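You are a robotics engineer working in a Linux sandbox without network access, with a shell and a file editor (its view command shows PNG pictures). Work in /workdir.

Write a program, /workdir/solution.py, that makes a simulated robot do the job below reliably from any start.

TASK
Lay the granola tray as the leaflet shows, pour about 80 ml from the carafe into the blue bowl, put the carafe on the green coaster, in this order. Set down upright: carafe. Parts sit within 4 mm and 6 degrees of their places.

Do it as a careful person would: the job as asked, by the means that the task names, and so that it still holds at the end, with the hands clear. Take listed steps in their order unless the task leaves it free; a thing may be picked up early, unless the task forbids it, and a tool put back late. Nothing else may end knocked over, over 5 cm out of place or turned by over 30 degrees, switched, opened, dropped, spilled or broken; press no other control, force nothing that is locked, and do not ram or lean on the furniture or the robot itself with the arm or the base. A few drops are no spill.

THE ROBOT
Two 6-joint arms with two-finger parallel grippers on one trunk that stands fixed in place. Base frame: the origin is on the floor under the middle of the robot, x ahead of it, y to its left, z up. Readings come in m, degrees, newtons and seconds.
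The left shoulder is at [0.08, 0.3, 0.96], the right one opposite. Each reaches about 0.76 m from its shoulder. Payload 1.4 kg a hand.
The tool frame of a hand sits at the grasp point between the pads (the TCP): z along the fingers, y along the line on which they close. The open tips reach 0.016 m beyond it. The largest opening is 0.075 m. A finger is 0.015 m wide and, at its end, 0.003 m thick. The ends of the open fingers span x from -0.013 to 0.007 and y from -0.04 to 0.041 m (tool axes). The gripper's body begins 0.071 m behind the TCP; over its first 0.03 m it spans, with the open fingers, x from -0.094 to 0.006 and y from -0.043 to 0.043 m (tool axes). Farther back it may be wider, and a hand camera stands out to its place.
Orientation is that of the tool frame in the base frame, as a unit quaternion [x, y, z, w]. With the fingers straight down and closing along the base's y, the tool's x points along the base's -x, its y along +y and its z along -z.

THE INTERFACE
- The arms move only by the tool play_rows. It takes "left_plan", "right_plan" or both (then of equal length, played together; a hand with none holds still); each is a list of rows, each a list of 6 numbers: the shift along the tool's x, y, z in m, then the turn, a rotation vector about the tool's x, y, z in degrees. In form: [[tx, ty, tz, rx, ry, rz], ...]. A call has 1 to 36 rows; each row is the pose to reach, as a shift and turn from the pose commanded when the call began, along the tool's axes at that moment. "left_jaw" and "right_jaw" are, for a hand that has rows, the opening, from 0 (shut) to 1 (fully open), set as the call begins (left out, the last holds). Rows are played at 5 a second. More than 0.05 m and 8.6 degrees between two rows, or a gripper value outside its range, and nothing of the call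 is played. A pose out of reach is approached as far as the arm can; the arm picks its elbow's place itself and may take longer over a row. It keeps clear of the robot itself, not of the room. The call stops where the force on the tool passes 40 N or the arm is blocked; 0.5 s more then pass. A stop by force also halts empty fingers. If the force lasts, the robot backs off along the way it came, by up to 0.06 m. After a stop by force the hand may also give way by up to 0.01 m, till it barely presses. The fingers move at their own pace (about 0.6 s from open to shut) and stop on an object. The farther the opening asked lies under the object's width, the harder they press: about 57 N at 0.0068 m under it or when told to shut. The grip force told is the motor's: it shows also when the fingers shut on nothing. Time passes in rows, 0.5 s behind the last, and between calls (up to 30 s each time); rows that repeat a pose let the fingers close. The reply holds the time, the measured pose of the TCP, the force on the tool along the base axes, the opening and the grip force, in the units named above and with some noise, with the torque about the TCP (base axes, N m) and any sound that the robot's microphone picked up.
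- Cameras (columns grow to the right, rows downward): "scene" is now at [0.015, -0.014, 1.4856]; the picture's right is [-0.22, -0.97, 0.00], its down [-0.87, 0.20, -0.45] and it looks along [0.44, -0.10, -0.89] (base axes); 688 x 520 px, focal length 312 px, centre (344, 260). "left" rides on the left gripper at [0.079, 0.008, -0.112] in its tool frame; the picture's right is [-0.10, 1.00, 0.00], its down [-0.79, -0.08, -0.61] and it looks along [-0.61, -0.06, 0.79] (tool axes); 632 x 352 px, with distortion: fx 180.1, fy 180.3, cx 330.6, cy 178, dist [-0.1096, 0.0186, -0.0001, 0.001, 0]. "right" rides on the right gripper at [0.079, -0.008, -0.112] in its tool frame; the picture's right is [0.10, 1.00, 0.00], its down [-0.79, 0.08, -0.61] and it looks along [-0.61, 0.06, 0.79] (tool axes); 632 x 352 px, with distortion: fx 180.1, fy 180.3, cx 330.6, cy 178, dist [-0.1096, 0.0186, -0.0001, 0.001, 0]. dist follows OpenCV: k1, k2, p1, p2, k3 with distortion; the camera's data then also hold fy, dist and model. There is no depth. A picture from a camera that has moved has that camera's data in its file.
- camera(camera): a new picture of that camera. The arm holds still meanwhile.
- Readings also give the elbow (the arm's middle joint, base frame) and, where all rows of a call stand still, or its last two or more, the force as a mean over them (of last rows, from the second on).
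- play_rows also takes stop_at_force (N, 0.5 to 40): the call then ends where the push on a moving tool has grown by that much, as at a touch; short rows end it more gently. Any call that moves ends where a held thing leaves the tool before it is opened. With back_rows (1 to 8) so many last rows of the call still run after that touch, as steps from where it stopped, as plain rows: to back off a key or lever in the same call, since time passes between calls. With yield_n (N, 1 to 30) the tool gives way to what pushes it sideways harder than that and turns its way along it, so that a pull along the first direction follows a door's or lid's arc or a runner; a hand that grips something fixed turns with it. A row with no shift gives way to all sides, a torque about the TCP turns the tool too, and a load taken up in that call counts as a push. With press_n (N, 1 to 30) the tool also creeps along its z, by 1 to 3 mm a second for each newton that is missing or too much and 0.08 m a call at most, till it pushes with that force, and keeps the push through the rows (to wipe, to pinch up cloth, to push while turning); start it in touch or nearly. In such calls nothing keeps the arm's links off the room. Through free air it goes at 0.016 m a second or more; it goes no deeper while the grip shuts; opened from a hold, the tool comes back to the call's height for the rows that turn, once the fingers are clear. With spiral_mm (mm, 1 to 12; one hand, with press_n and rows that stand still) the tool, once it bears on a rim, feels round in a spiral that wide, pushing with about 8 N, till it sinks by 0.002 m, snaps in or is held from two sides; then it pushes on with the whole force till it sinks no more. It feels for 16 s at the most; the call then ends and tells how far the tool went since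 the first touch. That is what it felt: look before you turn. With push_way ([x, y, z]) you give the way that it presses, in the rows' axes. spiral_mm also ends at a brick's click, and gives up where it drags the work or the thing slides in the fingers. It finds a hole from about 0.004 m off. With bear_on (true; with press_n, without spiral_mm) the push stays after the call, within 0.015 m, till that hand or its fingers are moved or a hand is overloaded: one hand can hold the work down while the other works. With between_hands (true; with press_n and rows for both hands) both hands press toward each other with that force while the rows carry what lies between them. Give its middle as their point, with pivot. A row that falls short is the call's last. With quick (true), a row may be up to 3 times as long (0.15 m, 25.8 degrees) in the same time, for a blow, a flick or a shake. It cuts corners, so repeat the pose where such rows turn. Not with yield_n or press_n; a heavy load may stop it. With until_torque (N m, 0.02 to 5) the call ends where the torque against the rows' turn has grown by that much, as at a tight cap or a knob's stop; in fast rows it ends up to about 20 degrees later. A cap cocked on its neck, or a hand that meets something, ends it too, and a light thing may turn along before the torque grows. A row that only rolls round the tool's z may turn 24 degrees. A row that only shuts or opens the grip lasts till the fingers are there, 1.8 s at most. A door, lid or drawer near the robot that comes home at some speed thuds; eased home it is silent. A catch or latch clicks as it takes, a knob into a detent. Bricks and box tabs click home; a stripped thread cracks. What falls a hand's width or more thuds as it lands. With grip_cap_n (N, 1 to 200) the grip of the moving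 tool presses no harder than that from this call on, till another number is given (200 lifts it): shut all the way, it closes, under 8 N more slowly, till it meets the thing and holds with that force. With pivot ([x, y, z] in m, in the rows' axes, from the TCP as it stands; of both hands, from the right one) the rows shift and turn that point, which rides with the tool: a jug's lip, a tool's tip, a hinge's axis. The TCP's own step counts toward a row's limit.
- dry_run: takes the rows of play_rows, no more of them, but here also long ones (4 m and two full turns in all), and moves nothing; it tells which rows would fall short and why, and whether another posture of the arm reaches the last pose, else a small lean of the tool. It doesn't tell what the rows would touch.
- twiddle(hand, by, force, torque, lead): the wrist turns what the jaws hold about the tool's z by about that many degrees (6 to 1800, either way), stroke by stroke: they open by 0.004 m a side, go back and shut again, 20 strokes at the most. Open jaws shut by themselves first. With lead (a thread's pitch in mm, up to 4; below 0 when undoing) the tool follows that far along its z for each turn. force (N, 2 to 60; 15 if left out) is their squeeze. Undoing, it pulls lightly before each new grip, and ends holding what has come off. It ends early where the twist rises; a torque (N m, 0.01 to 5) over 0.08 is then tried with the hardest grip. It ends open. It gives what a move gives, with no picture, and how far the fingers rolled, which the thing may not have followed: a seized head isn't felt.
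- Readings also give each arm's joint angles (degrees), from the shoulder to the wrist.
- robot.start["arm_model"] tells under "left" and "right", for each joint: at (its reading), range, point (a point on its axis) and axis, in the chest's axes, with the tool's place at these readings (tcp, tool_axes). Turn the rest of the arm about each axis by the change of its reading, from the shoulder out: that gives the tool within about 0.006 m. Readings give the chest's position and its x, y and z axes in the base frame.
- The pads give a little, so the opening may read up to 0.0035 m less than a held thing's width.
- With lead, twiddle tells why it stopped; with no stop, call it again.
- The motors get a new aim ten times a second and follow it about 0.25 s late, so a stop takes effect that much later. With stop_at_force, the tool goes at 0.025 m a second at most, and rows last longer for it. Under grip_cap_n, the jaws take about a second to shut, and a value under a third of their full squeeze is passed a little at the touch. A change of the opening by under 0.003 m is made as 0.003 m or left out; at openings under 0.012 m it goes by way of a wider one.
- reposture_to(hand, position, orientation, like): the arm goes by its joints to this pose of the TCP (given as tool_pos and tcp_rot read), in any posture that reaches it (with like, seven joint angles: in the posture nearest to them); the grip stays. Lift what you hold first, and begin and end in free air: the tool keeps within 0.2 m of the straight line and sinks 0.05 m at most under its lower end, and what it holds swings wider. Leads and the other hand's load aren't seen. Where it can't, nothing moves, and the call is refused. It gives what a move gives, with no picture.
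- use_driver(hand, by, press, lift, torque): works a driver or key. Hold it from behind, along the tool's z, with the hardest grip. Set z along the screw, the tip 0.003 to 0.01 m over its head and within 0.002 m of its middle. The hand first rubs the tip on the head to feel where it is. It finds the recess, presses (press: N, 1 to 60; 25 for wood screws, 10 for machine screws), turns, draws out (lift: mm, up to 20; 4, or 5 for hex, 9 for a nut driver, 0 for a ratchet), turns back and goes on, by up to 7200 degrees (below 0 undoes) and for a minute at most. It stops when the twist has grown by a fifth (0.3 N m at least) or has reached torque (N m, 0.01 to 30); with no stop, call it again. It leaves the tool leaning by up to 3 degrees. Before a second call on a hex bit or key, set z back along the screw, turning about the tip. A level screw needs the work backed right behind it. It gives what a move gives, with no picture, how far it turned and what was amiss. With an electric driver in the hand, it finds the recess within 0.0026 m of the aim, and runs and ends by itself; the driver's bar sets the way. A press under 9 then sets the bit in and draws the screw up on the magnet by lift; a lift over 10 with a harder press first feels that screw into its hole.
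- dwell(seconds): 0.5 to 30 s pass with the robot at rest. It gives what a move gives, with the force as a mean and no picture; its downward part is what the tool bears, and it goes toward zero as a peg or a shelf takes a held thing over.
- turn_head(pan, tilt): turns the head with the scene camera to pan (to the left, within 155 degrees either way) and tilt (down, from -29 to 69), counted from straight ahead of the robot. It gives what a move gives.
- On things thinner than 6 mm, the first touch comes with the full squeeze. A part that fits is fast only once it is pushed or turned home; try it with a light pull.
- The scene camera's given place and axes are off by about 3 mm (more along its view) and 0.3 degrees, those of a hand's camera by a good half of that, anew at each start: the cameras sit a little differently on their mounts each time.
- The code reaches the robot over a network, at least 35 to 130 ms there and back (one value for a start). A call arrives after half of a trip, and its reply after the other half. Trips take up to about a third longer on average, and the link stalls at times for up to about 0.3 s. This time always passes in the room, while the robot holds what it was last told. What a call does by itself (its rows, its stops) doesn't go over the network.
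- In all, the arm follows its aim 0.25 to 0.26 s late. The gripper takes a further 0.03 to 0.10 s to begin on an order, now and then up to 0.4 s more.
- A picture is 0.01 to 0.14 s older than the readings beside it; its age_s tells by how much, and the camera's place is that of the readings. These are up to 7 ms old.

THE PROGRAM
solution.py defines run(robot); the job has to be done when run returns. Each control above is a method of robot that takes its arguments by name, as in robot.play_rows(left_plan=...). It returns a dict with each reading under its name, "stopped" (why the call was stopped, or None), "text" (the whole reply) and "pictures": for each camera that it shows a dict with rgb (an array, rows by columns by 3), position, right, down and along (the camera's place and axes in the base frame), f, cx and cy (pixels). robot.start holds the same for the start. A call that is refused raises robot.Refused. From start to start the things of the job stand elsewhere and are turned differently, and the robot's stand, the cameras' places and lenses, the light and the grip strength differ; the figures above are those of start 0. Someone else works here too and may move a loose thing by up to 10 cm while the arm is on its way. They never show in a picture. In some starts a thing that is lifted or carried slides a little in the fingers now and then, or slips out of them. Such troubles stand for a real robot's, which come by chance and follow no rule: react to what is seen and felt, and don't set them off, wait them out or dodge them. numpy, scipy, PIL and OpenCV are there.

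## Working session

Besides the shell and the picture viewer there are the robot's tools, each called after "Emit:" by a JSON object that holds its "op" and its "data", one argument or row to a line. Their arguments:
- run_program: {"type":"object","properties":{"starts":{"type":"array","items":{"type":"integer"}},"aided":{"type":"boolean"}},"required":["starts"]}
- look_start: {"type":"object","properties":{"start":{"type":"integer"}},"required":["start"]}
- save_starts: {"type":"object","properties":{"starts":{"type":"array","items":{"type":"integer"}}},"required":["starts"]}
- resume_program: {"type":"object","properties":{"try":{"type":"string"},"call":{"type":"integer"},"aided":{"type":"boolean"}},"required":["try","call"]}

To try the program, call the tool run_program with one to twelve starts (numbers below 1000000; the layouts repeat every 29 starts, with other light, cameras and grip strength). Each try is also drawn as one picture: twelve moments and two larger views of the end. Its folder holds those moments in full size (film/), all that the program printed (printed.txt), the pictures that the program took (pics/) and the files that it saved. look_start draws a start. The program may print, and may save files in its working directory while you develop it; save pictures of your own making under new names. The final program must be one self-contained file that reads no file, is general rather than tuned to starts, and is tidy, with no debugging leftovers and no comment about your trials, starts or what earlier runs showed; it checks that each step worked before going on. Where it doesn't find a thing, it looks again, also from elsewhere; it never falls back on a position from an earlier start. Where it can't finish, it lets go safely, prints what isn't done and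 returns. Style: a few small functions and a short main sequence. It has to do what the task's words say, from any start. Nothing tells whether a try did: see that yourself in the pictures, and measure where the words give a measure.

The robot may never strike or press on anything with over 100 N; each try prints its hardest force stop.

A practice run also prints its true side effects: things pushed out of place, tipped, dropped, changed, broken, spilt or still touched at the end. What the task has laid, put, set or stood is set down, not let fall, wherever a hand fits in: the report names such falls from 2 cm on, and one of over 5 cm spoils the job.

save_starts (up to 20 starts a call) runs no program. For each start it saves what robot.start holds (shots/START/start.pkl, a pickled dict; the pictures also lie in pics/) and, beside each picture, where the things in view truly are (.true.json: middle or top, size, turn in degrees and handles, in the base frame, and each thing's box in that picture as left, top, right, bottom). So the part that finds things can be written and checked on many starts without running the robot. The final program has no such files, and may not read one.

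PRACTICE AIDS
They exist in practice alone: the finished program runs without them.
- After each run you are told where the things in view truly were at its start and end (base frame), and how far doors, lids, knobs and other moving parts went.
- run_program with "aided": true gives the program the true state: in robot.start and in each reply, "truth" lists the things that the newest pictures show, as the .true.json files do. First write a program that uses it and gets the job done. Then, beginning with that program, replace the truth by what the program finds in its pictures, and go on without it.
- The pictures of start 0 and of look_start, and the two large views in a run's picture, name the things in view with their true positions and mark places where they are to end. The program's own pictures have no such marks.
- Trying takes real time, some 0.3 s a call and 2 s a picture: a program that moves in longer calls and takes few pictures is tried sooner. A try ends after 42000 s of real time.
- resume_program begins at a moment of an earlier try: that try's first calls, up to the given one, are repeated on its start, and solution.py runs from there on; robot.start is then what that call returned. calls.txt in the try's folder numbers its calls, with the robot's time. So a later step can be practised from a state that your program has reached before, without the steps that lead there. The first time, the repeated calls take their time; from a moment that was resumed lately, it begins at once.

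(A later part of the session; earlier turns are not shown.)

```bash
cd /workdir/dev; cat parts/10_geometry.py parts/20_things.py
```

```text
"""Lays the granola tray, pours 80 ml into the bowl and sets the carafe on its coaster.

The scene camera finds the things. A Kalman filter lays their outlines on the edges in the
hand pictures, and so learns both where they are and how far the arms' readings are off.
Lengths are in metres, angles in radians, and a pose is a 4 x 4 matrix.
"""
import copy
import itertools
from contextlib import suppress
from dataclasses import dataclass

import cv2
import numpy as np
from numpy import degrees as deg, radians as rad
from numpy.linalg import inv, norm
from scipy.linalg import block_diag
from scipy.ndimage import gaussian_filter1d, maximum_filter1d, uniform_filter1d
from scipy.spatial import ConvexHull
from scipy.spatial.transform import Rotation

MM = 0.001
X, Y, Z = range(3)


class Trouble(Exception):
    """A step did not work."""


# ---------------------------------------------------------------- poses and shapes

def spin(axis, angle):
    cos, sin = np.cos(angle), np.sin(angle)
    i, j = (axis + 1) % 3, (axis + 2) % 3
    T = np.tile(np.eye(4), np.shape(angle) + (1, 1))
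    T[..., i, i], T[..., i, j], T[..., j, i], T[..., j, j] = cos, -sin, sin, cos
    return T


def shift(x=0.0, y=0.0, z=0.0):
    offset = np.stack(np.broadcast_arrays(x, y, z), -1)
    T = np.tile(np.eye(4), offset.shape[:-1] + (1, 1))
    T[..., :3, 3] = offset
    return T


def pose(rotation, position):
    T = np.eye(4)
    T[:3, :3], T[:3, 3] = rotation.as_matrix(), position
    return T


def as_pose(twist):
    return pose(Rotation.from_rotvec(twist[3:]), twist[:3])


def as_twist(T):
    return np.r_[T[:3, 3], Rotation.from_matrix(T[:3, :3]).as_rotvec()]


def carry(T, points):
    return points @ np.swapaxes(T[..., :3, :3], -1, -2) + T[..., None, :3, 3]


def heading(T):
    return np.arctan2(T[1, 0], T[0, 0])


def slant(T):
    return np.arccos(np.clip(T[2, 2], -1, 1))


def levelled(T, height):
    return shift(T[0, 3], T[1, 3], height) @ spin(Z, heading(T))


def lathe(*profile, at=(0, 0), count=36):
    """Rings of points, from (radius, height) pairs in mm."""
    turn = np.linspace(0, 2 * np.pi, count, endpoint=False)
    return MM * np.vstack([np.c_[at[0] + r * np.cos(turn), at[1] + r * np.sin(turn), np.full(count, z)]
                           for r, z in profile])


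def frame(half_x, half_y, z, at=(0, 0), count=12):
    """Points round a level rectangle, from sizes in mm."""
    corners = np.array([(-1, -1, 1), (1, -1, 1), (1, 1, 1), (-1, 1, 1)]) * (half_x, half_y, z) + (*at, 0)
    return MM * np.linspace(corners, np.roll(corners, -1, 0), count, endpoint=False).reshape(-1, 3)


def block(*sections):
    """Corners of a convex piece, from sections (x from, x to, y from, y to, z) in mm."""
    return MM * np.array([(x, y, s[4]) for s in sections for x in s[:2] for y in s[2:4]])


# ---------------------------------------------------------------- the arms' build

UPPER_ARM, FOREARM, CRANK, WRIST, HAND, HAND_OFFSET = 0.264, 0.2522, rad(13.76), 0.0739, 0.1665, 0.0437
LOW, HIGH = rad([-100, -30, 35, -84, -84, -114]), rad([100, 112, 160, 84, 84, 114])
FRICTION_LAG = rad([0.56, 1.5, 0.9, 0.92, 0.82, 0.83])      # how far each joint trails its command
BACKLASH = rad([0.16, 0.09, 0.03, 0.04, 0.1, 0.08])         # the part of this that the readings do not show
JOINT_SCATTER = rad([0.08, 0.25, 0.2, 0.2, 0.17, 0.2])      # how exactly a small step can be made
STIFFNESS = np.array([80, 80, 80, 10, 10, 10])              # N m per radian
BODY_MIDDLE, BODY_REACH = (0, 0, 0.93), (0.16, 0.42, 0.08)
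WIDEST = 0.075
FINGER = [block((-7, 7, 0, 3, 16), (-13, 7, 0, 5.5, 9), (-48, 7, 0, 17, -25)),
          block((-48, 7, 0, 17, -25), (-90, 7, 0, 26, -43), (-90, 7, 0, 26, -62))]
PALM = [block((-94, 7, -50, 50, -62), (-94, 7, -45, 45, -105)),
        block((-78, -10, -34, 34, -105), (-95, 10, -50, 50, -230)),
        block((-15, 102, -20, 20, -106), (-15, 102, -20, 20, -136))]


def forward(base, joints):
    swing, shoulder, elbow, pitch, yaw, roll = np.moveaxis(joints, -1, 0)
    return (shift(*base) @ spin(Z, swing) @ shift(0.02) @ spin(Y, shoulder) @ shift(z=UPPER_ARM)
            @ spin(Y, elbow - CRANK) @ shift(z=FOREARM) @ spin(Y, pitch + CRANK) @ shift(z=WRIST)
            @ spin(X, yaw) @ spin(Z, roll) @ shift(HAND_OFFSET, 0, HAND))


def inverse(base, T):
    x, y, z = np.moveaxis((T @ [-HAND_OFFSET, 0, -HAND, 1])[..., :3] - base, -1, 0)
    swing = np.arctan2(y, x)
    R = spin(Z, -swing) @ T
    tip = np.arctan2(R[..., 0, 2], R[..., 2, 2]) % (2 * np.pi)
    out, up = np.hypot(x, y) - 0.02 - WRIST * np.sin(tip), z - WRIST * np.cos(tip)
    bend = np.arccos(np.clip((out**2 + up**2 - UPPER_ARM**2 - FOREARM**2) / (2 * UPPER_ARM * FOREARM), -1, 1))
    shoulder = np.arctan2(out, up) - np.arctan2(FOREARM * np.sin(bend), UPPER_ARM + FOREARM * np.cos(bend))
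    return np.stack([swing, shoulder, bend + CRANK, tip - shoulder - bend - CRANK,
                     -np.arcsin(np.clip(R[..., 1, 2], -1, 1)), np.arctan2(R[..., 1, 0], R[..., 1, 1])], -1)


def slack(base, joints):
    """How far an arm is from its joints' ends and, with 4 mm for a degree, from the robot's own body."""
    outside = np.abs(carry(forward(base, joints), np.vstack(PALM)) - BODY_MIDDLE) - BODY_REACH
    return np.minimum(np.minimum(joints - LOW, HIGH - joints).min(-1), rad(outside.max(-1).min(-1) / (4 * MM)))


def gripper(opening):
    """The hand as convex pieces in the tool frame."""
    return [(piece + (0, opening / 2, 0)) * (1, side, 1) for piece in FINGER for side in (1, -1)] + PALM


def clearance(tools, pieces, points):
    """For each tool pose, how near the pieces that ride with it come to any of the points."""
    gaps = np.full(len(tools), 1.0)
    planes = [np.unique(ConvexHull(piece).equations.round(5), axis=0).astype(np.float32) for piece in pieces]
    for i, local in enumerate(carry(inv(tools), points).astype(np.float32)):
        local = local[norm(local - (0, 0, -0.06), axis=1) < 0.22]
        if len(local):
            gaps[i] = min((local @ plane[:, :3].T + plane[:, 3]).max(1).min() for plane in planes)
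    return gaps


def grips(spots, leans, tilts=(0,), turns=(0,), bite=8):
    """Tool poses that close on a spot (mm) of a thing, this far (mm) beyond the grasp point."""
    return np.array([shift(*np.multiply(spot, MM)) @ spin(Z, rad(turn)) @ spin(X, rad(tilt))
                     @ spin(Y, rad(180 - lean)) @ shift(2 * MM, 0, -bite * MM)
                     for spot, lean, tilt, turn in itertools.product(spots, leans, tilts, turns)])


# ---------------------------------------------------------------- the things

TABLE, START_HEIGHT, FLOOR = 0.74, 0.7435, 8 * MM     # FLOOR: the tray's, above the table
ANY_EDGE, DARK_LINE, WOOD_BEGINS = "any edge", "dark line", "wood begins"

# A tone is log brightness, log red/green and log green/blue. These are middle and spread, against the table's;
# the oats are measured against what lies round them.
SHADE, REDNESS = np.float32((-0.7, 0.06, 0.12)), np.float32((0.08, 1, 0))     # shade does not change the redness
COLOURS = {"white": ((0.1, 0.05, -0.03), (0.6, 0.045, 0.07)),
           "wood": ((-0.4, 0.29, 0.39), (0.8, 0.13, 0.16)),
           "cork": ((-0.7, -0.3, 0.17), (0.7, 0.14, 0.12)),
           "blue": ((0, -0.17, -0.24), (1.2, 0.16, 0.15)),
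           "oats": ((-1.1, 0.2, 0.38), (0.8, 0.14, 0.22)),
           "green": ((-0.6, -0.54, 0.37), (0.9, 0.24, 0.2)),
           "steel": ((-0.9, 0.03, -0.03), (0.6, 0.1, 0.13)),
           "syrup": ((-1.2, 0.53, 0.4), (0.6, 0.2, 0.3))}


def on_tray(x, y, z=0, turn=0):
    return shift(x * MM, y * MM, FLOOR + z * MM) @ spin(Z, rad(turn))


# The places that the leaflet shows, in the tray's frame.
BOWL_PLACE, POT_PLACE, SPOON_PLACE = on_tray(-6, 12), on_tray(-108, 68), on_tray(108, 0, turn=90)
CLUSTER_PLACES = [on_tray(-6, 31.6, 4), on_tray(-23, 2.2, 4), on_tray(11, 2.2, 4)]
COASTER = on_tray(-100, -65, 4)


def spread(across, up, tilt, turn):
    """Standard deviations of a pose, from mm and degrees."""
    return np.r_[across * MM, across * MM, up * MM, rad([tilt, tilt, turn])]


def turns(*degrees):
    return spin(Z, rad(np.arange(*degrees)))


@dataclass
class Outline:
    """A convex piece of a thing, and how the tone changes from outside it to inside."""
    points: np.ndarray
    step: object
    rough: float = 0.2 * MM
    side: int = 0           # 1 or -1: only the half toward or away from the camera shows
    top: float = np.inf     # nothing shows above this height


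@dataclass(eq=False)
class Kind:
    name: str
    solid: np.ndarray       # points on its surface; the origin is the middle of its foot
    outlines: list
    marks: list             # (points, colour, weight) that tell it in a picture; a round one first
    least: float            # the score that its marks have to reach
    headings: np.ndarray = None     # the turns to try in a search, unless it is round
    grips: np.ndarray = None        # the best first
    width: float = 0.0      # between the pads
    opening: float = 0.0    # of the fingers to take it
    parting: float = 0.016  # how far they part to leave it
    squeeze: float = 0.0    # N
    weight: float = 0.0     # N
    play: tuple = (1.5, 3, 4, 3)    # how it may shift in the fingers, as for spread()
    rests: tuple = ()       # where it can wait on the tray for another grip or the other hand


def dots(*profile, at=(0, 0)):
    return lathe(*profile, at=at, count=10)


def oval_bar(*sections):
    """Points round oval sections (x, half width, half thickness, height) in mm."""
    turn = np.linspace(0, 2 * np.pi, 12, endpoint=False)
    return MM * np.vstack([np.c_[np.full(12, x), w * np.cos(turn), z + t * np.sin(turn)] for x, w, t, z in sections])


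def leaflet_kind():
    sheet = lambda points: carry(spin(Y, rad(-70)) @ shift(141 * MM), points)
    page = np.vstack([frame(141 * share, 210 * share, 0) for share in (1, 0.8, 0.6, 0.4)])
    margin, beside = (sheet(frame(141 + out, 210 + out, 0)) for out in (-5, 10))
    low = margin[:, Z] < 0.1    # higher up, the wall behind it is white too
    marks = [(margin[low], "white", 0.8), (beside[low], "white", -0.8), (sheet(frame(100, 150, 0)), DARK_LINE, 1)]
    return Kind("leaflet", sheet(page), [], marks, 0.7, turns(-16, 17, 2))


def tray_kind():
    box, coaster = np.r_[frame(150, 115, 0), frame(150, 115, 20)], (-100, -65)
    solid = np.r_[frame(147, 112, 20, count=30), frame(26, 109, 14, (108, 0), count=24)]
    outlines = [Outline(box, WOOD_BEGINS), Outline(lathe((40, 8.5), (40, 12), at=coaster), (0, -0.6, -0.2))]
    marks = [(dots((33, 12), at=coaster), "cork", 0.3), (frame(142, 107, 15, count=8), "wood", 0.7),
             (frame(160, 125, 10, count=8), "wood", -0.7)]
    return Kind("tray", solid, outlines, marks, 0.62, turns(0, 360, 3))


def bowl_kind():
    body = lathe((41, 0.7), (46.7, 8), (49, 18), (52, 30), (54, 40), (59.8, 47.3))
    marks = [(dots((53, 47), (45, 47)), "blue", 1), (lathe((66, 45), count=20), "blue", -0.7)]
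    rim = grips([(0, 52, 30)], (20, 10, 30, 40, 50), [-16], bite=0)
    both = np.stack([rim, np.diag([1, -1, 1, 1]) @ rim @ np.diag([1, -1, 1, 1])], 1).reshape(-1, 4, 4)
    inside = lathe((38, 5), (43, 11), (46, 20), (49, 30), (52, 40), (55, 47))
    return Kind("bowl", np.r_[body, inside], [Outline(body, (0, -0.11, -0.11), 0.6 * MM)], marks, 0.45,
                grips=both, width=4 * MM, opening=40 * MM, parting=34 * MM, squeeze=40, weight=0.9)


def cluster_kind():
    body = lathe((12.7, 1), (14.9, 6), (11.7, 13), (5.7, 21.8), count=16)
    marks = [(dots((9, 12), (4, 12)), "oats", 1), (dots((22, 12), (27, 12)), "oats", -1.5)]
    return Kind("cluster", body, [Outline(body, (0, 0.2, 0.35), 1.2 * MM)], marks, 0.74,
                grips=grips([(0, 0, 13)], (15, 22, 8, 28, 34, 40), bite=6.5), width=28 * MM, opening=39 * MM,
                parting=7 * MM, squeeze=4, play=(1.5, 2, 2, 0), rests=[COASTER])


def spoon_kind():
    handle = oval_bar((-98.5, 4, 2, 5.4), (-92.5, 10.8, 5.6, 5.4), (-50, 10.9, 7.3, 9), (10.7, 8.6, 6.3, 15.6))
    head = lathe((20.7, 10), (12.4, 2.4)) * (1.46, 1, 1) + (68.3 * MM, 0, 0)
    marks = [(dots((5, 9), at=(-44, 0)), "green", 0.1), (frame(48, 5, 9, (-44, 0), 5), "green", 0.65),
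             (frame(63, 19, 9, (-44, 0), 5), "green", -0.5), (dots((12, 8), at=(70, 0)), "steel", 0.25)]
    outlines = [Outline(handle, (0, -0.35, 0.05), 0.7 * MM), Outline(head, ANY_EDGE, 0.7 * MM)]
    leans, middle, tail = (20, 10, 30, 0, 40, -10), (-22, 0, 11.5), (-55, 0, 11)
    upright = grips([middle, tail], leans, (0,), (0, 180), bite=9)
    tilted = grips([middle], leans, (8, -8), (0, 180), bite=9)      # the tail lies too low: it would roll
    return Kind("spoon", np.r_[handle, head], outlines, marks, 0.55, turns(0, 360, 3), grips=np.r_[upright, tilted],
                width=21 * MM, opening=33 * MM, parting=11 * MM, squeeze=25, weight=0.3,
                rests=[on_tray(x, y, z, turn + back) for back in (0, 180)
                       for x, y, z, turn in ((-32, -82, 2, 0), (-106, 0, 4, 90), (-100, -4, 4, 105))])


def pot_kind():
    body, mouth = lathe((22.3, 1.8), (22.4, 15), (22.5, 30), (22.5, 42.5)), lathe((18.3, 44))
    outlines = [Outline(body, ANY_EDGE), Outline(mouth, (0, 0.5, 0.3), side=1), Outline(mouth, (-0.4, 0, 0), side=-1)]
    marks = [(dots((8, 38), (3, 38)), "syrup", 0.6), (dots((22, 44)), "white", 0.4)]
    return Kind("pot", body, outlines, marks, 0.62, grips=grips([(0, 0, 27)], (25, 35, 15, 45, 52), bite=2),
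                width=45 * MM, opening=62 * MM, squeeze=20, weight=0.7, rests=[COASTER])


def carafe_kind():
    body = lathe((26, 0), (26, 25), (25.5, 50), (24.5, 75), (20, 95), (20, 112))
    outlines = [Outline(lathe((18.7, 111.3)), DARK_LINE),
                Outline(lathe((24.6, 4.3), (27, 8), (26.3, 55), (26, 74)), ANY_EDGE, 0.6 * MM, top=72 * MM),
                Outline(lathe((24, 4.3), (24, 20)), (0.3, 0, 0), top=5 * MM)]
    marks = [(lathe((19, 111), count=24), DARK_LINE, 0.9), (dots((11, 111), (28, 111)), DARK_LINE, -0.6),
             (dots((12, 12), (12, 35)), "white", 0.4), (dots((12, 12), (12, 35)), DARK_LINE, -1)]
    return Kind("carafe", body, outlines, marks, 0.7, grips=grips([(0, 0, 62)], (60, 55, 65, 50), bite=2),
                width=50 * MM, opening=WIDEST, parting=26 * MM, squeeze=45, weight=2.6, play=(1.1, 0.4, 0.5, 0),
                rests=[on_tray(40, -78)])


LEAFLET, TRAY, BOWL, CLUSTER = leaflet_kind(), tray_kind(), bowl_kind(), cluster_kind()
SPOON, POT, CARAFE = spoon_kind(), pot_kind(), carafe_kind()
```

```bash
cd /workdir/dev; cat parts/30_seeing.py parts/35_search.py
```

```text
# ---------------------------------------------------------------- seeing

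class Belief:
    """One Gaussian over all errors: of the arms, of the cameras and of the things' poses."""

    def __init__(self):
        self.mean, self.cov = np.zeros(0), np.zeros((0, 0))

    def add(self, sigma):
        part = np.arange(len(sigma)) + len(self.mean)
        self.mean, self.cov = np.pad(self.mean, (0, len(sigma))), np.pad(self.cov, (0, len(sigma)))
        self.forget(part, sigma)
        return part

    def forget(self, part, sigma, keep=0.0):
        self.mean[part] *= keep
        self.cov[part] *= keep
        self.cov[:, part] *= keep
        self.cov[part, part] += np.square(sigma) * (1 - keep**2)


class Thing:
    def __init__(self, belief, kind):
        self.belief, self.kind, self.error = belief, kind, belief.add(np.zeros(6))
        self.anchor = self.holder = self.origin = None
        self.blanks = []        # where a hand went for it in vain
        self.fumbled = False    # whether it stayed behind when the hand last rose

    def put(self, at, sigma, holder=None):
        self.anchor, self.holder = at if holder is None else inv(holder.pose()) @ at, holder
        self.belief.forget(self.error, np.zeros(6))
        self.loosen(sigma)

    def loosen(self, sigma):
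        self.belief.cov[self.error, self.error] += np.square(sigma) * (1, 1, 1, 1, 1, self.kind.headings is not None)

    def pose(self, state=None):
        state = self.belief.mean if state is None else state
        own = self.anchor @ as_pose(state[self.error])
        return own if self.holder is None else self.holder.pose(state) @ own

    def within(self, other):
        return inv(other.pose()) @ self.pose()

    def distance(self, point):
        return norm(self.pose()[:2, 3] - point[:2])

    def points(self):
        return carry(self.pose(), self.kind.solid)

    def pieces(self):
        return [carry(self.pose(), outline.points) for outline in self.kind.outlines]


def tone_of(rgb):
    logs = np.log(cv2.GaussianBlur(rgb, (0, 0), 0.7) + 6)
    return np.dstack([logs.mean(2), -np.diff(logs, axis=2)])


def camera_pose(picture):
    axes = np.column_stack([picture[name] for name in ("right", "down", "along")])
    return pose(Rotation.from_matrix(axes), picture["position"])


class View:
    """A picture, with a function that gives the camera's pose from the errors that it depends on."""

    def __init__(self, picture, belief, pose_of, errors, hidden_by=()):
        self.belief, self.pose_of, self.errors = belief, pose_of, errors
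        self.focal = np.array([picture["f"], picture.get("fy", picture["f"])])
        self.centre, self.lens = np.array([picture["cx"], picture["cy"]]), picture.get("dist", np.zeros(5))
        self.rgb = picture["rgb"].astype(np.float32)
        self.tone, self.blur = tone_of(self.rgb), 0.5
        self.free = np.pad(np.ones(np.subtract(self.rgb.shape[:2], 4), np.float32), 2) * ~self.covered(hidden_by)

    def pose(self):
        return self.pose_of(self.belief.mean)

    def pixels(self, points, camera=None):
        local = carry(inv(self.pose() if camera is None else camera), points)
        x, y = np.moveaxis(local[..., :2] / np.maximum(local[..., 2:], MM), -1, 0)
        k1, k2, p1, p2, k3 = self.lens
        r = x * x + y * y
        gain = 1 + r * (k1 + r * (k2 + r * k3))
        bent = np.stack([x * gain + 2 * p1 * x * y + p2 * (r + 2 * x * x),
                         y * gain + 2 * p2 * x * y + p1 * (r + 2 * y * y)], -1)
        return np.clip(bent * self.focal + self.centre, -3000, 3000)

    @staticmethod
    def sample(image, pixels):
        return cv2.remap(image, pixels.astype(np.float32), None, cv2.INTER_LINEAR)

    def silhouette(self, points, camera):
        """Points 3 pixels apart on the outline of a convex piece, and its normals in the picture."""
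        local = carry(inv(camera), points)
        ahead = local[:, 2] > 0.25 * norm(local[:, :2], axis=1)
        if ahead.sum() < 3:
            return np.zeros((0, 3)), np.zeros((0, 2))
        flat = (1000 * local[ahead, :2] / local[ahead, 2:]).astype(np.float32)
        corners = points[ahead][cv2.convexHull(flat, returnPoints=False)[:, 0]]
        loop = np.linspace(corners, np.roll(corners, -1, 0), 8, endpoint=False, axis=1).reshape(-1, 3)
        loop = np.r_[loop, loop[:1]]
        way = np.r_[0, np.cumsum(np.clip(norm(np.diff(self.pixels(loop, camera), axis=0), axis=1), 1e-6, 100))]
        stations = np.arange(0, way[-1], min(3, way[-1] / 24))
        before, rim, after = (np.column_stack([np.interp(stations + d, way, c, period=way[-1]) for c in loop.T])
                              for d in (-1.5, 0, 1.5))
        du, dv = (self.pixels(after, camera) - self.pixels(before, camera)).T
        return rim, np.c_[dv, -du] / (np.hypot(du, dv)[:, None] + 1e-9)

    def covered(self, pieces):
        mask = np.zeros(self.rgb.shape[:2], np.uint8)
        for piece in pieces:
            rim = self.silhouette(piece, self.pose())[0]
            if len(rim):
                cv2.fillPoly(mask, [self.pixels(rim).round().astype(np.int32)], 1)
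        return mask > 0

    def without(self, hidden):
        view = copy.copy(self)
        view.free = self.free * ~hidden
        return view

    def speckled(self):
        """The picture with only its speckled patches, brown on white. Nothing else tells oats from wood."""
        corners = np.float32(cv2.cornerHarris(self.tone[..., 0], 4, 3, 0.04) > 1.2e-6)
        disc = cv2.getStructuringElement(cv2.MORPH_ELLIPSE, (9, 9))
        patches = cv2.morphologyEx(cv2.GaussianBlur(corners, (0, 0), 1.5), cv2.MORPH_OPEN, disc)
        view = copy.copy(self)
        view.rgb = 200 - np.clip(2.5 * patches - 1.25, 0, 1)[..., None] * np.float32((115, 133, 157))
        view.tone, view.blur = tone_of(view.rgb), 2
        return view

    def contrast(self, tone, step, pixels, normals, reach):
        """How well the tones along each normal show a step, at each offset."""
        inside, middle, outside = tone[:, 4:-12], tone[:, 8:-8], tone[:, 12:-4]
        if step == DARK_LINE:
            return (np.minimum(inside, outside) - middle)[..., 0] / 0.15
        if step == ANY_EDGE:
            return norm((inside - outside) * (1, 2, 2), axis=2) / 0.2
        if step == WOOD_BEGINS:
            beyond = pixels[:, None] + np.arange(0, reach + 12, 2)[:, None] * normals[:, None]
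            ground = uniform_filter1d(self.sample(self.tone, beyond) @ REDNESS, 3).min(1, keepdims=True)
            return (np.minimum(inside @ REDNESS, ground + 0.22) - outside @ REDNESS) / 0.17
        return (inside - outside) @ step / np.dot(step, step)

    def edges(self, pixels, normals, step, reach):
        """How far along each normal the best edge lies, and how well it shows (0 to 1)."""
        offsets = np.arange(-reach - 4, reach + 4.1, 0.5)
        line = pixels[:, None] + offsets[:, None] * normals[:, None]
        across = (normals[:, ::-1] * (-1, 1))[:, None]
        tone, rgb = (sum(self.sample(image, line + k * across) for k in (-1, 0, 1)) / 3
                     for image in (self.tone, self.rgb))
        tone = uniform_filter1d(tone, 3, axis=1)
        match = self.contrast(tone, step, pixels, normals, reach)
        match *= uniform_filter1d(self.sample(self.free, line), 15, axis=1)[:, 8:-8] > 0.99
        best = np.argmax(np.tanh(match) * (1 - 0.4 * (offsets[8:-8] / (reach + 2))**2), 1)
        each = np.arange(len(best))
        if step == DARK_LINE:
            sharp = gaussian_filter1d(tone[..., 0], 1.5, axis=1, order=2)
        else:
            inner, outer = rgb[each, best + 4] + 1, rgb[each, best + 12] + 1
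            shade = 1 if step == ANY_EDGE else ((outer * inner).sum(1) / (inner * inner).sum(1))[:, None]
            sharp = np.einsum("ntc,nc->nt", gaussian_filter1d(rgb, 1, axis=1, order=1), outer - shade * inner)
        near = best[:, None] + 8 + np.arange(-3, 4)
        sharp = np.take_along_axis(sharp, near, 1)
        peak = np.maximum(sharp - 0.6 * sharp.max(1, keepdims=True), 0) + 1e-9
        return (peak * offsets[near]).sum(1) / peak.sum(1), np.clip(2.5 * match[each, best] - 0.75, 0, 1)

    def matches(self, outlines, camera, reach):
        """Rows of: outline point, normal, edge pixel, strength, scatter in pixels, outline number."""
        rows = [np.zeros((0, 10))]
        for number, outline in enumerate(outlines):
            points, normals = self.silhouette(outline.points, camera)
            if len(points) == 0:
                continue
            pixels = self.pixels(points, camera)
            outward = points[:, :2] - outline.points[:, :2].mean(0)
            facing = outward @ camera[:2, 3] / (norm(outward, axis=1) * norm(camera[:2, 3]) + 1e-9)
            shown = (self.sample(self.free, pixels[None])[0] > 0.99) & (points[:, Z] < outline.top)
            shown &= outline.side * (facing - 0.35 * outline.side) >= 0
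            if shown.any():
                points, normals, pixels = points[shown], normals[shown], pixels[shown]
                offset, strength = self.edges(pixels, normals, outline.step, reach)
                scatter = np.hypot(self.blur, outline.rough * self.focal[0] / norm(points - camera[:3, 3], axis=1))
                rows.append(np.c_[points, normals, pixels + offset[:, None] * normals, strength, scatter,
                                  np.full(len(points), number)])
        return np.vstack(rows)

    def slopes(self, points, camera, moves):
        """The pixels of points, and how they change with the errors that move the camera."""
        here = self.pixels(points, camera)
        changes = [self.pixels(points, camera @ as_pose(nudge)) - here for nudge in 1e-5 * np.eye(6)]
        return here, np.stack(changes, -1) / 1e-5 @ moves

    def fit(self, thing, least=0.33):
        """Lays the thing's outlines on the picture. Where enough of them fit, the belief learns from it.

        Tells whether they did, or gives None where too little of the thing could show.
        """
        belief, outlines, active = self.belief, thing.kind.outlines, np.r_[self.errors, thing.error]
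        camera = lambda state: inv(thing.pose(state)) @ self.pose_of(state)
        state, prior = belief.mean, belief.cov[np.ix_(active, active)]
        nudges = 1e-5 * np.eye(len(state))[active]
        moves = np.array([as_twist(inv(camera(state)) @ camera(state + nudge)) for nudge in nudges]).T / 1e-5
        here, slope = self.slopes(np.vstack([outline.points for outline in outlines]), camera(state), moves)
        shown = self.sample(self.free, here[None])[0] > 0.99
        if not shown.any():
            return None
        doubt = np.median(np.sqrt(np.einsum("nij,jk,nik->n", slope, prior, slope))[shown])
        for reach in np.geomspace(np.clip(2 * doubt + 2, 4, 30), 3, 4 if doubt < 8 else 7).round():
            rows = self.matches(outlines, camera(state), reach)
            if len(rows) < 16:
                return None
            here, slope = self.slopes(rows[:, :3], camera(state), moves)
            pull, info, good = weigh(rows, here, slope, prior, (state - belief.mean)[active], reach)
            state = belief.mean + belief.cov[:, active] @ pull
        if good.sum() < max(9, least * len(rows)):
            return False
        learned = belief.cov[:, active] @ info @ belief.cov[active]
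        belief.mean, belief.cov = state, belief.cov - (learned + learned.T) / 2
        return True


def weigh(rows, here, slope, prior, start, reach):
    """A Kalman step in which stray edges count little and each outline may swell a bit.

    Gives the pull and the information on the errors, and how well each edge agrees.
    """
    normals, strength, scatter, size = rows[:, 3:5], rows[:, 7], rows[:, 8], len(prior)
    swell = rows[:, 9:] == np.unique(rows[:, 9])
    design = np.c_[np.einsum("ni,nij->nj", normals, slope), swell]
    joint = block_diag(prior, *(0.7 * scatter @ swell / swell.sum(0))**2)
    step = np.pad(start, (0, len(joint) - size))
    target = ((rows[:, 5:7] - here) * normals).sum(1) + design @ step
    for width in np.geomspace(reach / 2, max(reach / 8, 0.5), 4):
        scale = np.maximum(width, 1.5 * scatter)
        weight = 0.4 * strength / (1 + ((target - design @ step) / scale)**2)**2 / scale**2
        info = design.T @ (weight[:, None] * design)
        gain = inv(np.eye(len(joint)) + info @ joint)
        pull = gain @ design.T @ (weight * target)
        step = joint @ pull
    return pull[:size], (gain @ info)[:size, :size], strength * (np.abs(target - design @ step) < 2 * scatter)


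def area(x_from, x_to, y_from, y_to, z):
    """A grid of points at one height."""
    x, y = np.meshgrid(np.arange(x_from, x_to, 3.5 * MM), np.arange(y_from, y_to, 3.5 * MM))
    return np.dstack([x, y, np.full_like(x, z)])


def likeness(view, colour, cast):
    """For each pixel, how well it matches a colour (0 to 1)."""
    if colour == DARK_LINE:
        dark = cv2.morphologyEx(view.tone[..., 0], cv2.MORPH_BLACKHAT, np.ones((5, 5), np.uint8))
        return view.free * np.tanh(dark / 0.15)
    if colour == "oats":
        size = 2 * int(0.05 * view.focal[0] / (view.pose()[Z, 3] - TABLE)) + 1
        cast = tone_of(cv2.medianBlur(view.rgb.astype(np.uint8), size).astype(np.float32))
    middle, width = np.float32(COLOURS[colour])
    shades = (0, 0.5, 1) if colour == "white" else (0,)
    misses = [np.square(np.square((view.tone - cast - middle - shade * SHADE) / width)).sum(2) for shade in shades]
    return view.free * np.exp(-0.5 * np.min(misses, 0))


def search(view, kind, cast, spots, favour):
    """The score and pose of the best match for a kind of thing on a grid of spots; `favour` adds to their scores."""
    maps = {colour: likeness(view, colour, cast) for _, colour, _ in kind.marks}
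    centre = kind.marks[0][0].mean(0) * (1, 1, 0)

    def score(marks, places, turn):
        return sum(view.sample(maps[colour], view.pixels(places + turn[:, :3, :3] @ (point - centre)))
                   * weight / len(points) for points, colour, weight in marks for point in points)

    rough = score(kind.marks[:1] if kind in (TRAY, SPOON) else kind.marks, spots, np.eye(4)[None])
    best = np.argsort(-rough - favour, axis=None)[:800]
    places = spots.reshape(-1, 3)[best]
    headings = np.eye(4)[None] if kind.headings is None else kind.headings
    scores = score(kind.marks, places[:, None], headings) + favour.ravel()[best, None]
    i, j = np.unravel_index(scores.argmax(), scores.shape)
    return scores[i, j], shift(*places[i]) @ headings[j] @ shift(*-centre)
```

```bash
cd /workdir/dev; cat parts/40_arm.py parts/50_plan.py
```

```text
# ---------------------------------------------------------------- moving

FLEX = spread(1.5, 1.5, 0.35, 0.35)     # the part of an arm's error that changes with its posture


def gap(start, end):
    """Shift and turn from one pose to another, along the base's axes."""
    return np.r_[end[:3, 3] - start[:3, 3], as_twist(end @ inv(start))[3:]]


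def strides(start, end, length, turn):
    """How many steps of this length and turn lie between two poses."""
    way = gap(start, end)
    return max(norm(way[:3]) / length, norm(way[3:]) / turn)


class Arm:
    """Moves to true poses: it makes up for the errors of the readings and for the joints' friction."""

    def __init__(self, robot, belief, side, pair):
        self.robot, self.belief, self.side, self.pair = robot, belief, side, pair
        self.base = np.add(robot.start["arm_model"][side]["point"][0][:2] + [0], robot.start["chest position"])
        self.zero = belief.add(rad([1.5, 1.5, 1.5, 3, 3, 3]))
        self.stand = belief.add(spread(8, 8, 0.7, 0))
        self.flex = belief.add(FLEX)
        self.mount_error = belief.add(spread(1.2, 2, 0.15, 0.15))
        self.joints, self.lash = np.zeros(6), np.zeros(6)
        self.load = np.zeros(4)     # the middle of what is held, in the tool frame, times its weight
        self.start_from(robot.start)
        self.mount = inv(self.command) @ camera_pose(robot.start["pictures"][side])
        self.parking = rad([70 * np.sign(self.base[Y]), 0, 95, 70, 0, 0])
        self.calibrated = False

    def read(self, reply):
        self.opening = reply[self.side + "_opening"]
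        return pose(Rotation.from_quat(reply[self.side + "_tcp_rot"]), reply[self.side + "_tool_pos"])

    def note(self, reply):
        joints = inverse(self.base, self.read(reply))
        lead = self.aim - joints
        self.lash = np.where(np.abs(lead) > 0.4 * FRICTION_LAG, np.sign(lead) * BACKLASH, self.lash)
        self.belief.forget(self.flex, FLEX, keep=0.995 * np.exp(-norm(joints - self.lash - self.joints) / 1.2))
        self.joints = joints - self.lash

    def start_from(self, reply):
        """At the start and after a stop, the robot takes the measured pose for the command."""
        self.command = self.read(reply)
        self.aim = inverse(self.base, self.command)
        self.note(reply)

    def pose(self, state=None, joints=None):
        state, joints = self.belief.mean if state is None else state, self.joints if joints is None else joints
        shoulder = shift(*self.base) @ as_pose(state[self.stand])
        return shoulder @ forward(np.zeros(3), joints + state[self.zero]) @ as_pose(state[self.flex])

    def joints_for(self, tool):
        state = self.belief.mean
        shoulder = shift(*self.base) @ as_pose(state[self.stand])
        return inverse(np.zeros(3), inv(shoulder) @ tool @ inv(as_pose(state[self.flex]))) - state[self.zero]

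    def look(self):
        """A picture from the hand, taken once the arm is at rest."""
        for _ in range(4):
            picture = self.robot.camera(camera=self.side)["pictures"][self.side]
            expected = forward(self.base, self.joints + self.lash) @ self.mount
            if strides(expected, camera_pose(picture), 2 * MM, rad(0.45)) < 1:
                break
            self.note(self.robot.dwell(seconds=0.5))
        camera = lambda state: self.pose(state) @ self.mount @ as_pose(state[self.mount_error])
        return View(picture, self.belief, camera, np.r_[self.zero, self.stand, self.flex, self.mount_error],
                    [carry(self.pose(), piece) for piece in gripper(self.opening)[:5]])

    def sag(self, joints):
        """How far the load bends each joint."""
        energy = (forward(self.base, joints + 1e-4 * np.eye(7, 6)) @ self.load)[:, Z]
        return (energy[:6] - energy[6]) / 1e-4 / STIFFNESS

    def play(self, aims, **options):
        commands = forward(self.base, np.array([aim + self.sag(aim) for aim in aims]))
        rows = [as_twist(inv(self.command) @ command) * np.repeat([1, deg(1)], 3) for command in commands]
        try:
            reply = self.robot.play_rows(**{self.side + "_plan": np.array(rows).tolist()}, **options)
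        except self.robot.Refused as refusal:
            raise Trouble(f"a move was refused: {refusal}") from refusal
        self.command, self.aim = commands[-1], aims[-1]
        self.note(reply)
        if reply["stopped"]:
            for arm in self.pair:
                arm.start_from(reply)
            raise Trouble(f"the {self.side} arm was stopped: {reply['stopped']}")
        if "out of reach" in reply["text"] and np.abs(self.aim - self.joints).max() > rad(4):
            position, turn, angles = (reply[f"{self.side}_{name}"] for name in ("tool_pos", "tcp_rot", "joint angles"))
            with suppress(self.robot.Refused):
                self.robot.reposture_to(hand=self.side, position=position, orientation=turn, like=angles)
            self.start_from(reply)
            raise Trouble(f"the {self.side} arm fell short")

    def jaw(self, opening, **options):
        self.play([self.aim] * 3, **{self.side + "_jaw": min(opening / WIDEST, 1)}, **options)

    def let_loose(self, opening):
        self.load = np.zeros(4)
        self.jaw(opening)

    def send(self, aims):
        """Commands these joint angles one after another, in rows that are short enough."""
        steps = [self.aim]
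        for aim in aims:
            rows = strides(*forward(self.base, np.array([steps[-1], aim])), 42 * MM, rad(7.5))
            steps += list(np.linspace(steps[-1], aim, int(rows) + 2)[1:])
        steps = steps[1:] + steps[-1:] * 2
        for first in range(0, len(steps), 36):
            self.play(steps[first:first + 36])

    def follow(self, path):
        """Goes through these joint angles, with each command ahead of its joint by the lag."""
        at, lead, aims = self.joints, np.zeros(6), []
        for joints in path:
            moving = np.abs(joints - at) > rad(0.1)
            at, lead = np.where(moving, joints, at), np.where(moving, np.sign(joints - at) * FRICTION_LAG, lead)
            aims.append(at + lead)
        self.send(aims)

    def nudge(self, step):
        """A small step. A joint that goes on its way keeps its lag; one that turns back rather falls short."""
        way, lead = np.sign(step), self.aim - self.joints
        lag = np.clip(way * lead, 0.8 * FRICTION_LAG, 1.8 * FRICTION_LAG)
        self.send([self.joints + np.where(way, step + way * lag, 0.5 * lead)])

    def glide(self, *corners, pace=20 * MM):
        """Goes through these joint angles, easing in and out; the pace is the length of a row."""
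        if slack(self.base, corners[-1]) < rad(-4):
            raise Trouble(f"the {self.side} arm cannot reach")
        corners = np.clip([self.joints, *corners], LOW - rad(2), HIGH + rad(2))
        tools = forward(self.base, corners)
        way = np.cumsum([0] + [strides(a, b, pace, pace / 0.3) + 1e-6 for a, b in zip(tools, tools[1:])])
        time = np.linspace(0, 1, int(way[-1] + np.sqrt(2 * way[-1])) + 2)[1:]
        stations = way[-1] * time**2 * (3 - 2 * time)
        self.follow(np.column_stack([np.interp(stations, way, angles) for angles in corners.T]))

    def move(self, tool, pace=20 * MM):
        self.glide(self.joints_for(tool), pace=pace)

    def settle(self, target, tolerance, point=np.eye(4)):
        """Brings a point that rides with the tool to the target, by small steps of as few joints as will do."""
        misses = [np.inf] * 3
        for _ in range(10):
            here = self.pose() @ point
            miss = gap(here, target) / tolerance
            misses.append(norm(miss))
            slopes = np.array([gap(here, moved @ point) / tolerance
                               for moved in self.pose(joints=self.joints + 1e-4 * np.eye(6))]).T / 1e-4
            steps = np.array([chosen * np.linalg.lstsq(slopes * chosen, miss, rcond=1e-3)[0]
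                              for chosen in itertools.product((0, 1), repeat=6)])
            scatter = np.hypot((steps != 0) * JOINT_SCATTER, 0.2 * steps) * norm(slopes, axis=0)
            left = norm(miss - steps @ slopes.T, axis=1)**2 + norm(scatter, axis=1)**2
            if norm(miss) < 1 or norm(miss) > 0.9 * misses[-4] or left.min() > 0.8 * norm(miss)**2:
                return
            self.nudge(np.clip(self.joints + steps[left.argmin()], LOW - rad(2), HIGH + rad(2)) - self.joints)


# ---------------------------------------------------------------- planning

ROUND = turns(0, 360, 10)
LIP_RADIUS, LIP_HEIGHT = 19 * MM, 112 * MM


def hover(tools, share=1.0):
    """Where the hand waits above a grip."""
    return shift(z=share * 50 * MM) @ tools @ shift(z=share * -35 * MM)


def strain(arm, stages, pieces, obstacles):
    """What it costs to pass each row of tool poses: more near the joints' ends and near obstacles."""
    room = slack(arm.base, arm.joints_for(stages)).min(1)
    costs, within = np.full(len(stages), np.inf), room > rad(2)
    gaps = clearance(stages[within, 0], pieces, obstacles)
    costs[within] = 6 * np.exp(-room[within] / rad(6)) + 5 * np.exp(-gaps / (3 * MM))
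    return costs


def grip_costs(arm, kind, at, obstacles, taking):
    """For each of a kind's grips, the cost to take or leave it here and the side of a round thing that suits best."""
    opening = kind.opening + 4 * MM if taking else kind.width + kind.parting + MM
    sides = ROUND if kind.headings is None else ROUND[:1]
    tools = (at @ sides[:, None] @ kind.grips).reshape(-1, 4, 4)
    stages = np.stack([tools, hover(tools), shift(z=60 * MM) @ tools], 1)
    costs = strain(arm, stages, gripper(opening), obstacles).reshape(len(sides), -1)
    return costs.min(0) + np.linspace(0, 0.4, len(kind.grips)), sides[costs.argmin(0)]


def first_leg(arms, kind, places, obstacles):
    """The cheapest way from the first place to the last, by any others.

    Gives its cost and, of its first leg, the arm, the grip and the thing's pose at the end.
    """
    takes = [[grip_costs(arm, kind, place, obstacles, True) for arm in arms] for place in places[:-1]]
    leaves = [[grip_costs(arm, kind, place, obstacles, False) for arm in arms] for place in places[1:]]
    to_take, to_leave = (np.array([[cost for cost, _ in row] for row in rows]) for rows in (takes, leaves))
    legs = to_take[:, None] + to_leave + 2
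    rest = np.r_[np.full(len(places) - 2, np.inf), 0]
    for _ in range(2):
        rest[:-1] = (legs[1:].min((2, 3)) + rest).min(1)
    total = legs[0] + rest[:, None, None]
    stop, hand, grip = np.unravel_index(total.argmin(), total.shape)
    taken, left = takes[0][hand][1][grip], leaves[stop][hand][1][grip]
    return total.min(), arms[hand], taken @ kind.grips[grip], places[stop + 1] @ left @ inv(taken)


def cluster_places(arms, tray):
    """The clusters' places, in the order that leaves the fingers most room in the bowl."""
    def cost(order):
        obstacles, total = carry(tray @ BOWL_PLACE, BOWL.solid), 0
        for place in order:
            total += min(grip_costs(arm, CLUSTER, tray @ place, obstacles, False)[0].min() for arm in arms)
            obstacles = np.r_[obstacles, carry(tray @ place, CLUSTER.solid)]
        return total

    return min(itertools.permutations(CLUSTER_PLACES), key=cost)


def viewpoint(arm, point, stance, obstacles):
    """A tool pose from which the hand's camera sees a point, as near to a stance as the arm can stand.

    A stance is the slope and the turn of the line of sight in degrees, and its length in mm.
    """
    changes = np.array(list(itertools.product(range(-24, 25, 6), range(-45, 46, 15), (-30, 0, 30), (-14, -7, 0))))
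    slope, turn, distance, off_fingers = (changes + (*stance, 25)).T
    tools = (shift(*point) @ spin(Z, np.arctan2(*(point - arm.base)[1::-1]) + rad(turn)) @ spin(Y, rad(180 - slope))
             @ shift(z=-distance * MM) @ spin(Y, rad(off_fingers)) @ shift(*-arm.mount[:3, 3]))
    costs = strain(arm, tools[:, None], gripper(WIDEST), obstacles[::3] + (0, 0, 20 * MM))
    if costs.min() == np.inf:
        raise Trouble(f"the {arm.side} hand cannot get there to look")
    return tools[np.argmin(costs + norm(changes / (12, 25, 40, 20), axis=1))]


def lift_over(tools, pieces, obstacles, margin):
    """How far each tool pose has to rise to clear the obstacles."""
    lift, blocked = np.zeros(len(tools)), np.full(len(tools), True)
    while blocked.any():
        gaps = np.full(len(tools), np.inf)
        gaps[blocked] = clearance((shift(z=lift) @ tools)[blocked], pieces, obstacles)
        blocked = gaps < margin
        lift += 4 * MM * blocked
    return lift


def route(arm, goal, pieces, obstacles, level=None):
    """Joint angles along a low, clear way to a tool pose. A frame that rides with the tool can be kept level."""
    start, end = arm.pose(), arm.joints_for(goal)
    share = np.linspace(0, 1, int(strides(start, goal, 25 * MM, rad(8))) + 3)
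    tools = arm.pose(joints=arm.joints + share[:, None] * (end - arm.joints))
    if level is not None:
        tools = np.array([levelled(tool @ level, 0) @ inv(level) for tool in tools])
    line, ways = goal[:3, 3] - start[:3, 3], []
    aside = np.cross(line, (0, 0, 1)) / (norm(line[:2]) + 0.05)
    margin = np.minimum(5 + 60 * np.sin(np.pi * share), 16) * MM
    for bow in (0, 0.06, -0.06, 0.12, -0.12):
        tools[:, :3, 3] = start[:3, 3] + np.outer(share, line) + bow * np.outer(np.sin(np.pi * share), aside)
        lift = maximum_filter1d(lift_over(tools, pieces, obstacles, margin), 3)
        path = arm.joints_for(shift(z=lift) @ tools)
        ways.append((lift.max() + 0.15 * abs(bow) + max(rad(3) - slack(arm.base, path).min(), 0), [*path, end]))
        if ways[-1][0] < 20 * MM:
            break
    return min(ways, key=lambda way: way[0])[1]


def tipped(bowl, way, side, tilts):
    """Poses of the carafe with its lip over the bowl's middle. It pours toward `way`, over its own `side`."""
    return (shift(*bowl[:3, 3]) @ spin(Z, way) @ shift(z=60 * MM) @ spin(Y, tilts)
            @ shift(-LIP_RADIUS, 0, -LIP_HEIGHT) @ spin(Z, -side))


def pour_plan(arm, grip, bowl, obstacles):
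    """The cheapest way to pour with this grip: its cost, the way that the milk runs and the carafe's side."""
    tilts, ways, options = rad([90, 70, 50, 25, 0]), rad(np.arange(0, 360, 10)), []
    rise, pieces = shift(z=np.cos(tilts) * 110 * MM), gripper(CARAFE.width)
    stream = bowl[:3, 3] + MM * np.linspace((0, 0, 60), (15, 0, 10), 8)
    for side in rad(np.arange(-60, 61, 15)):
        dry = clearance(tipped(bowl, 0, side, tilts[:3]) @ grip, pieces, stream).min()
        costs = strain(arm, rise @ tipped(bowl, ways[:, None], side, tilts) @ grip, pieces, obstacles)
        options.append((costs.min() + 5 * np.exp((8 * MM - dry) / (3 * MM)), ways[costs.argmin()], side))
    return min(options)
```

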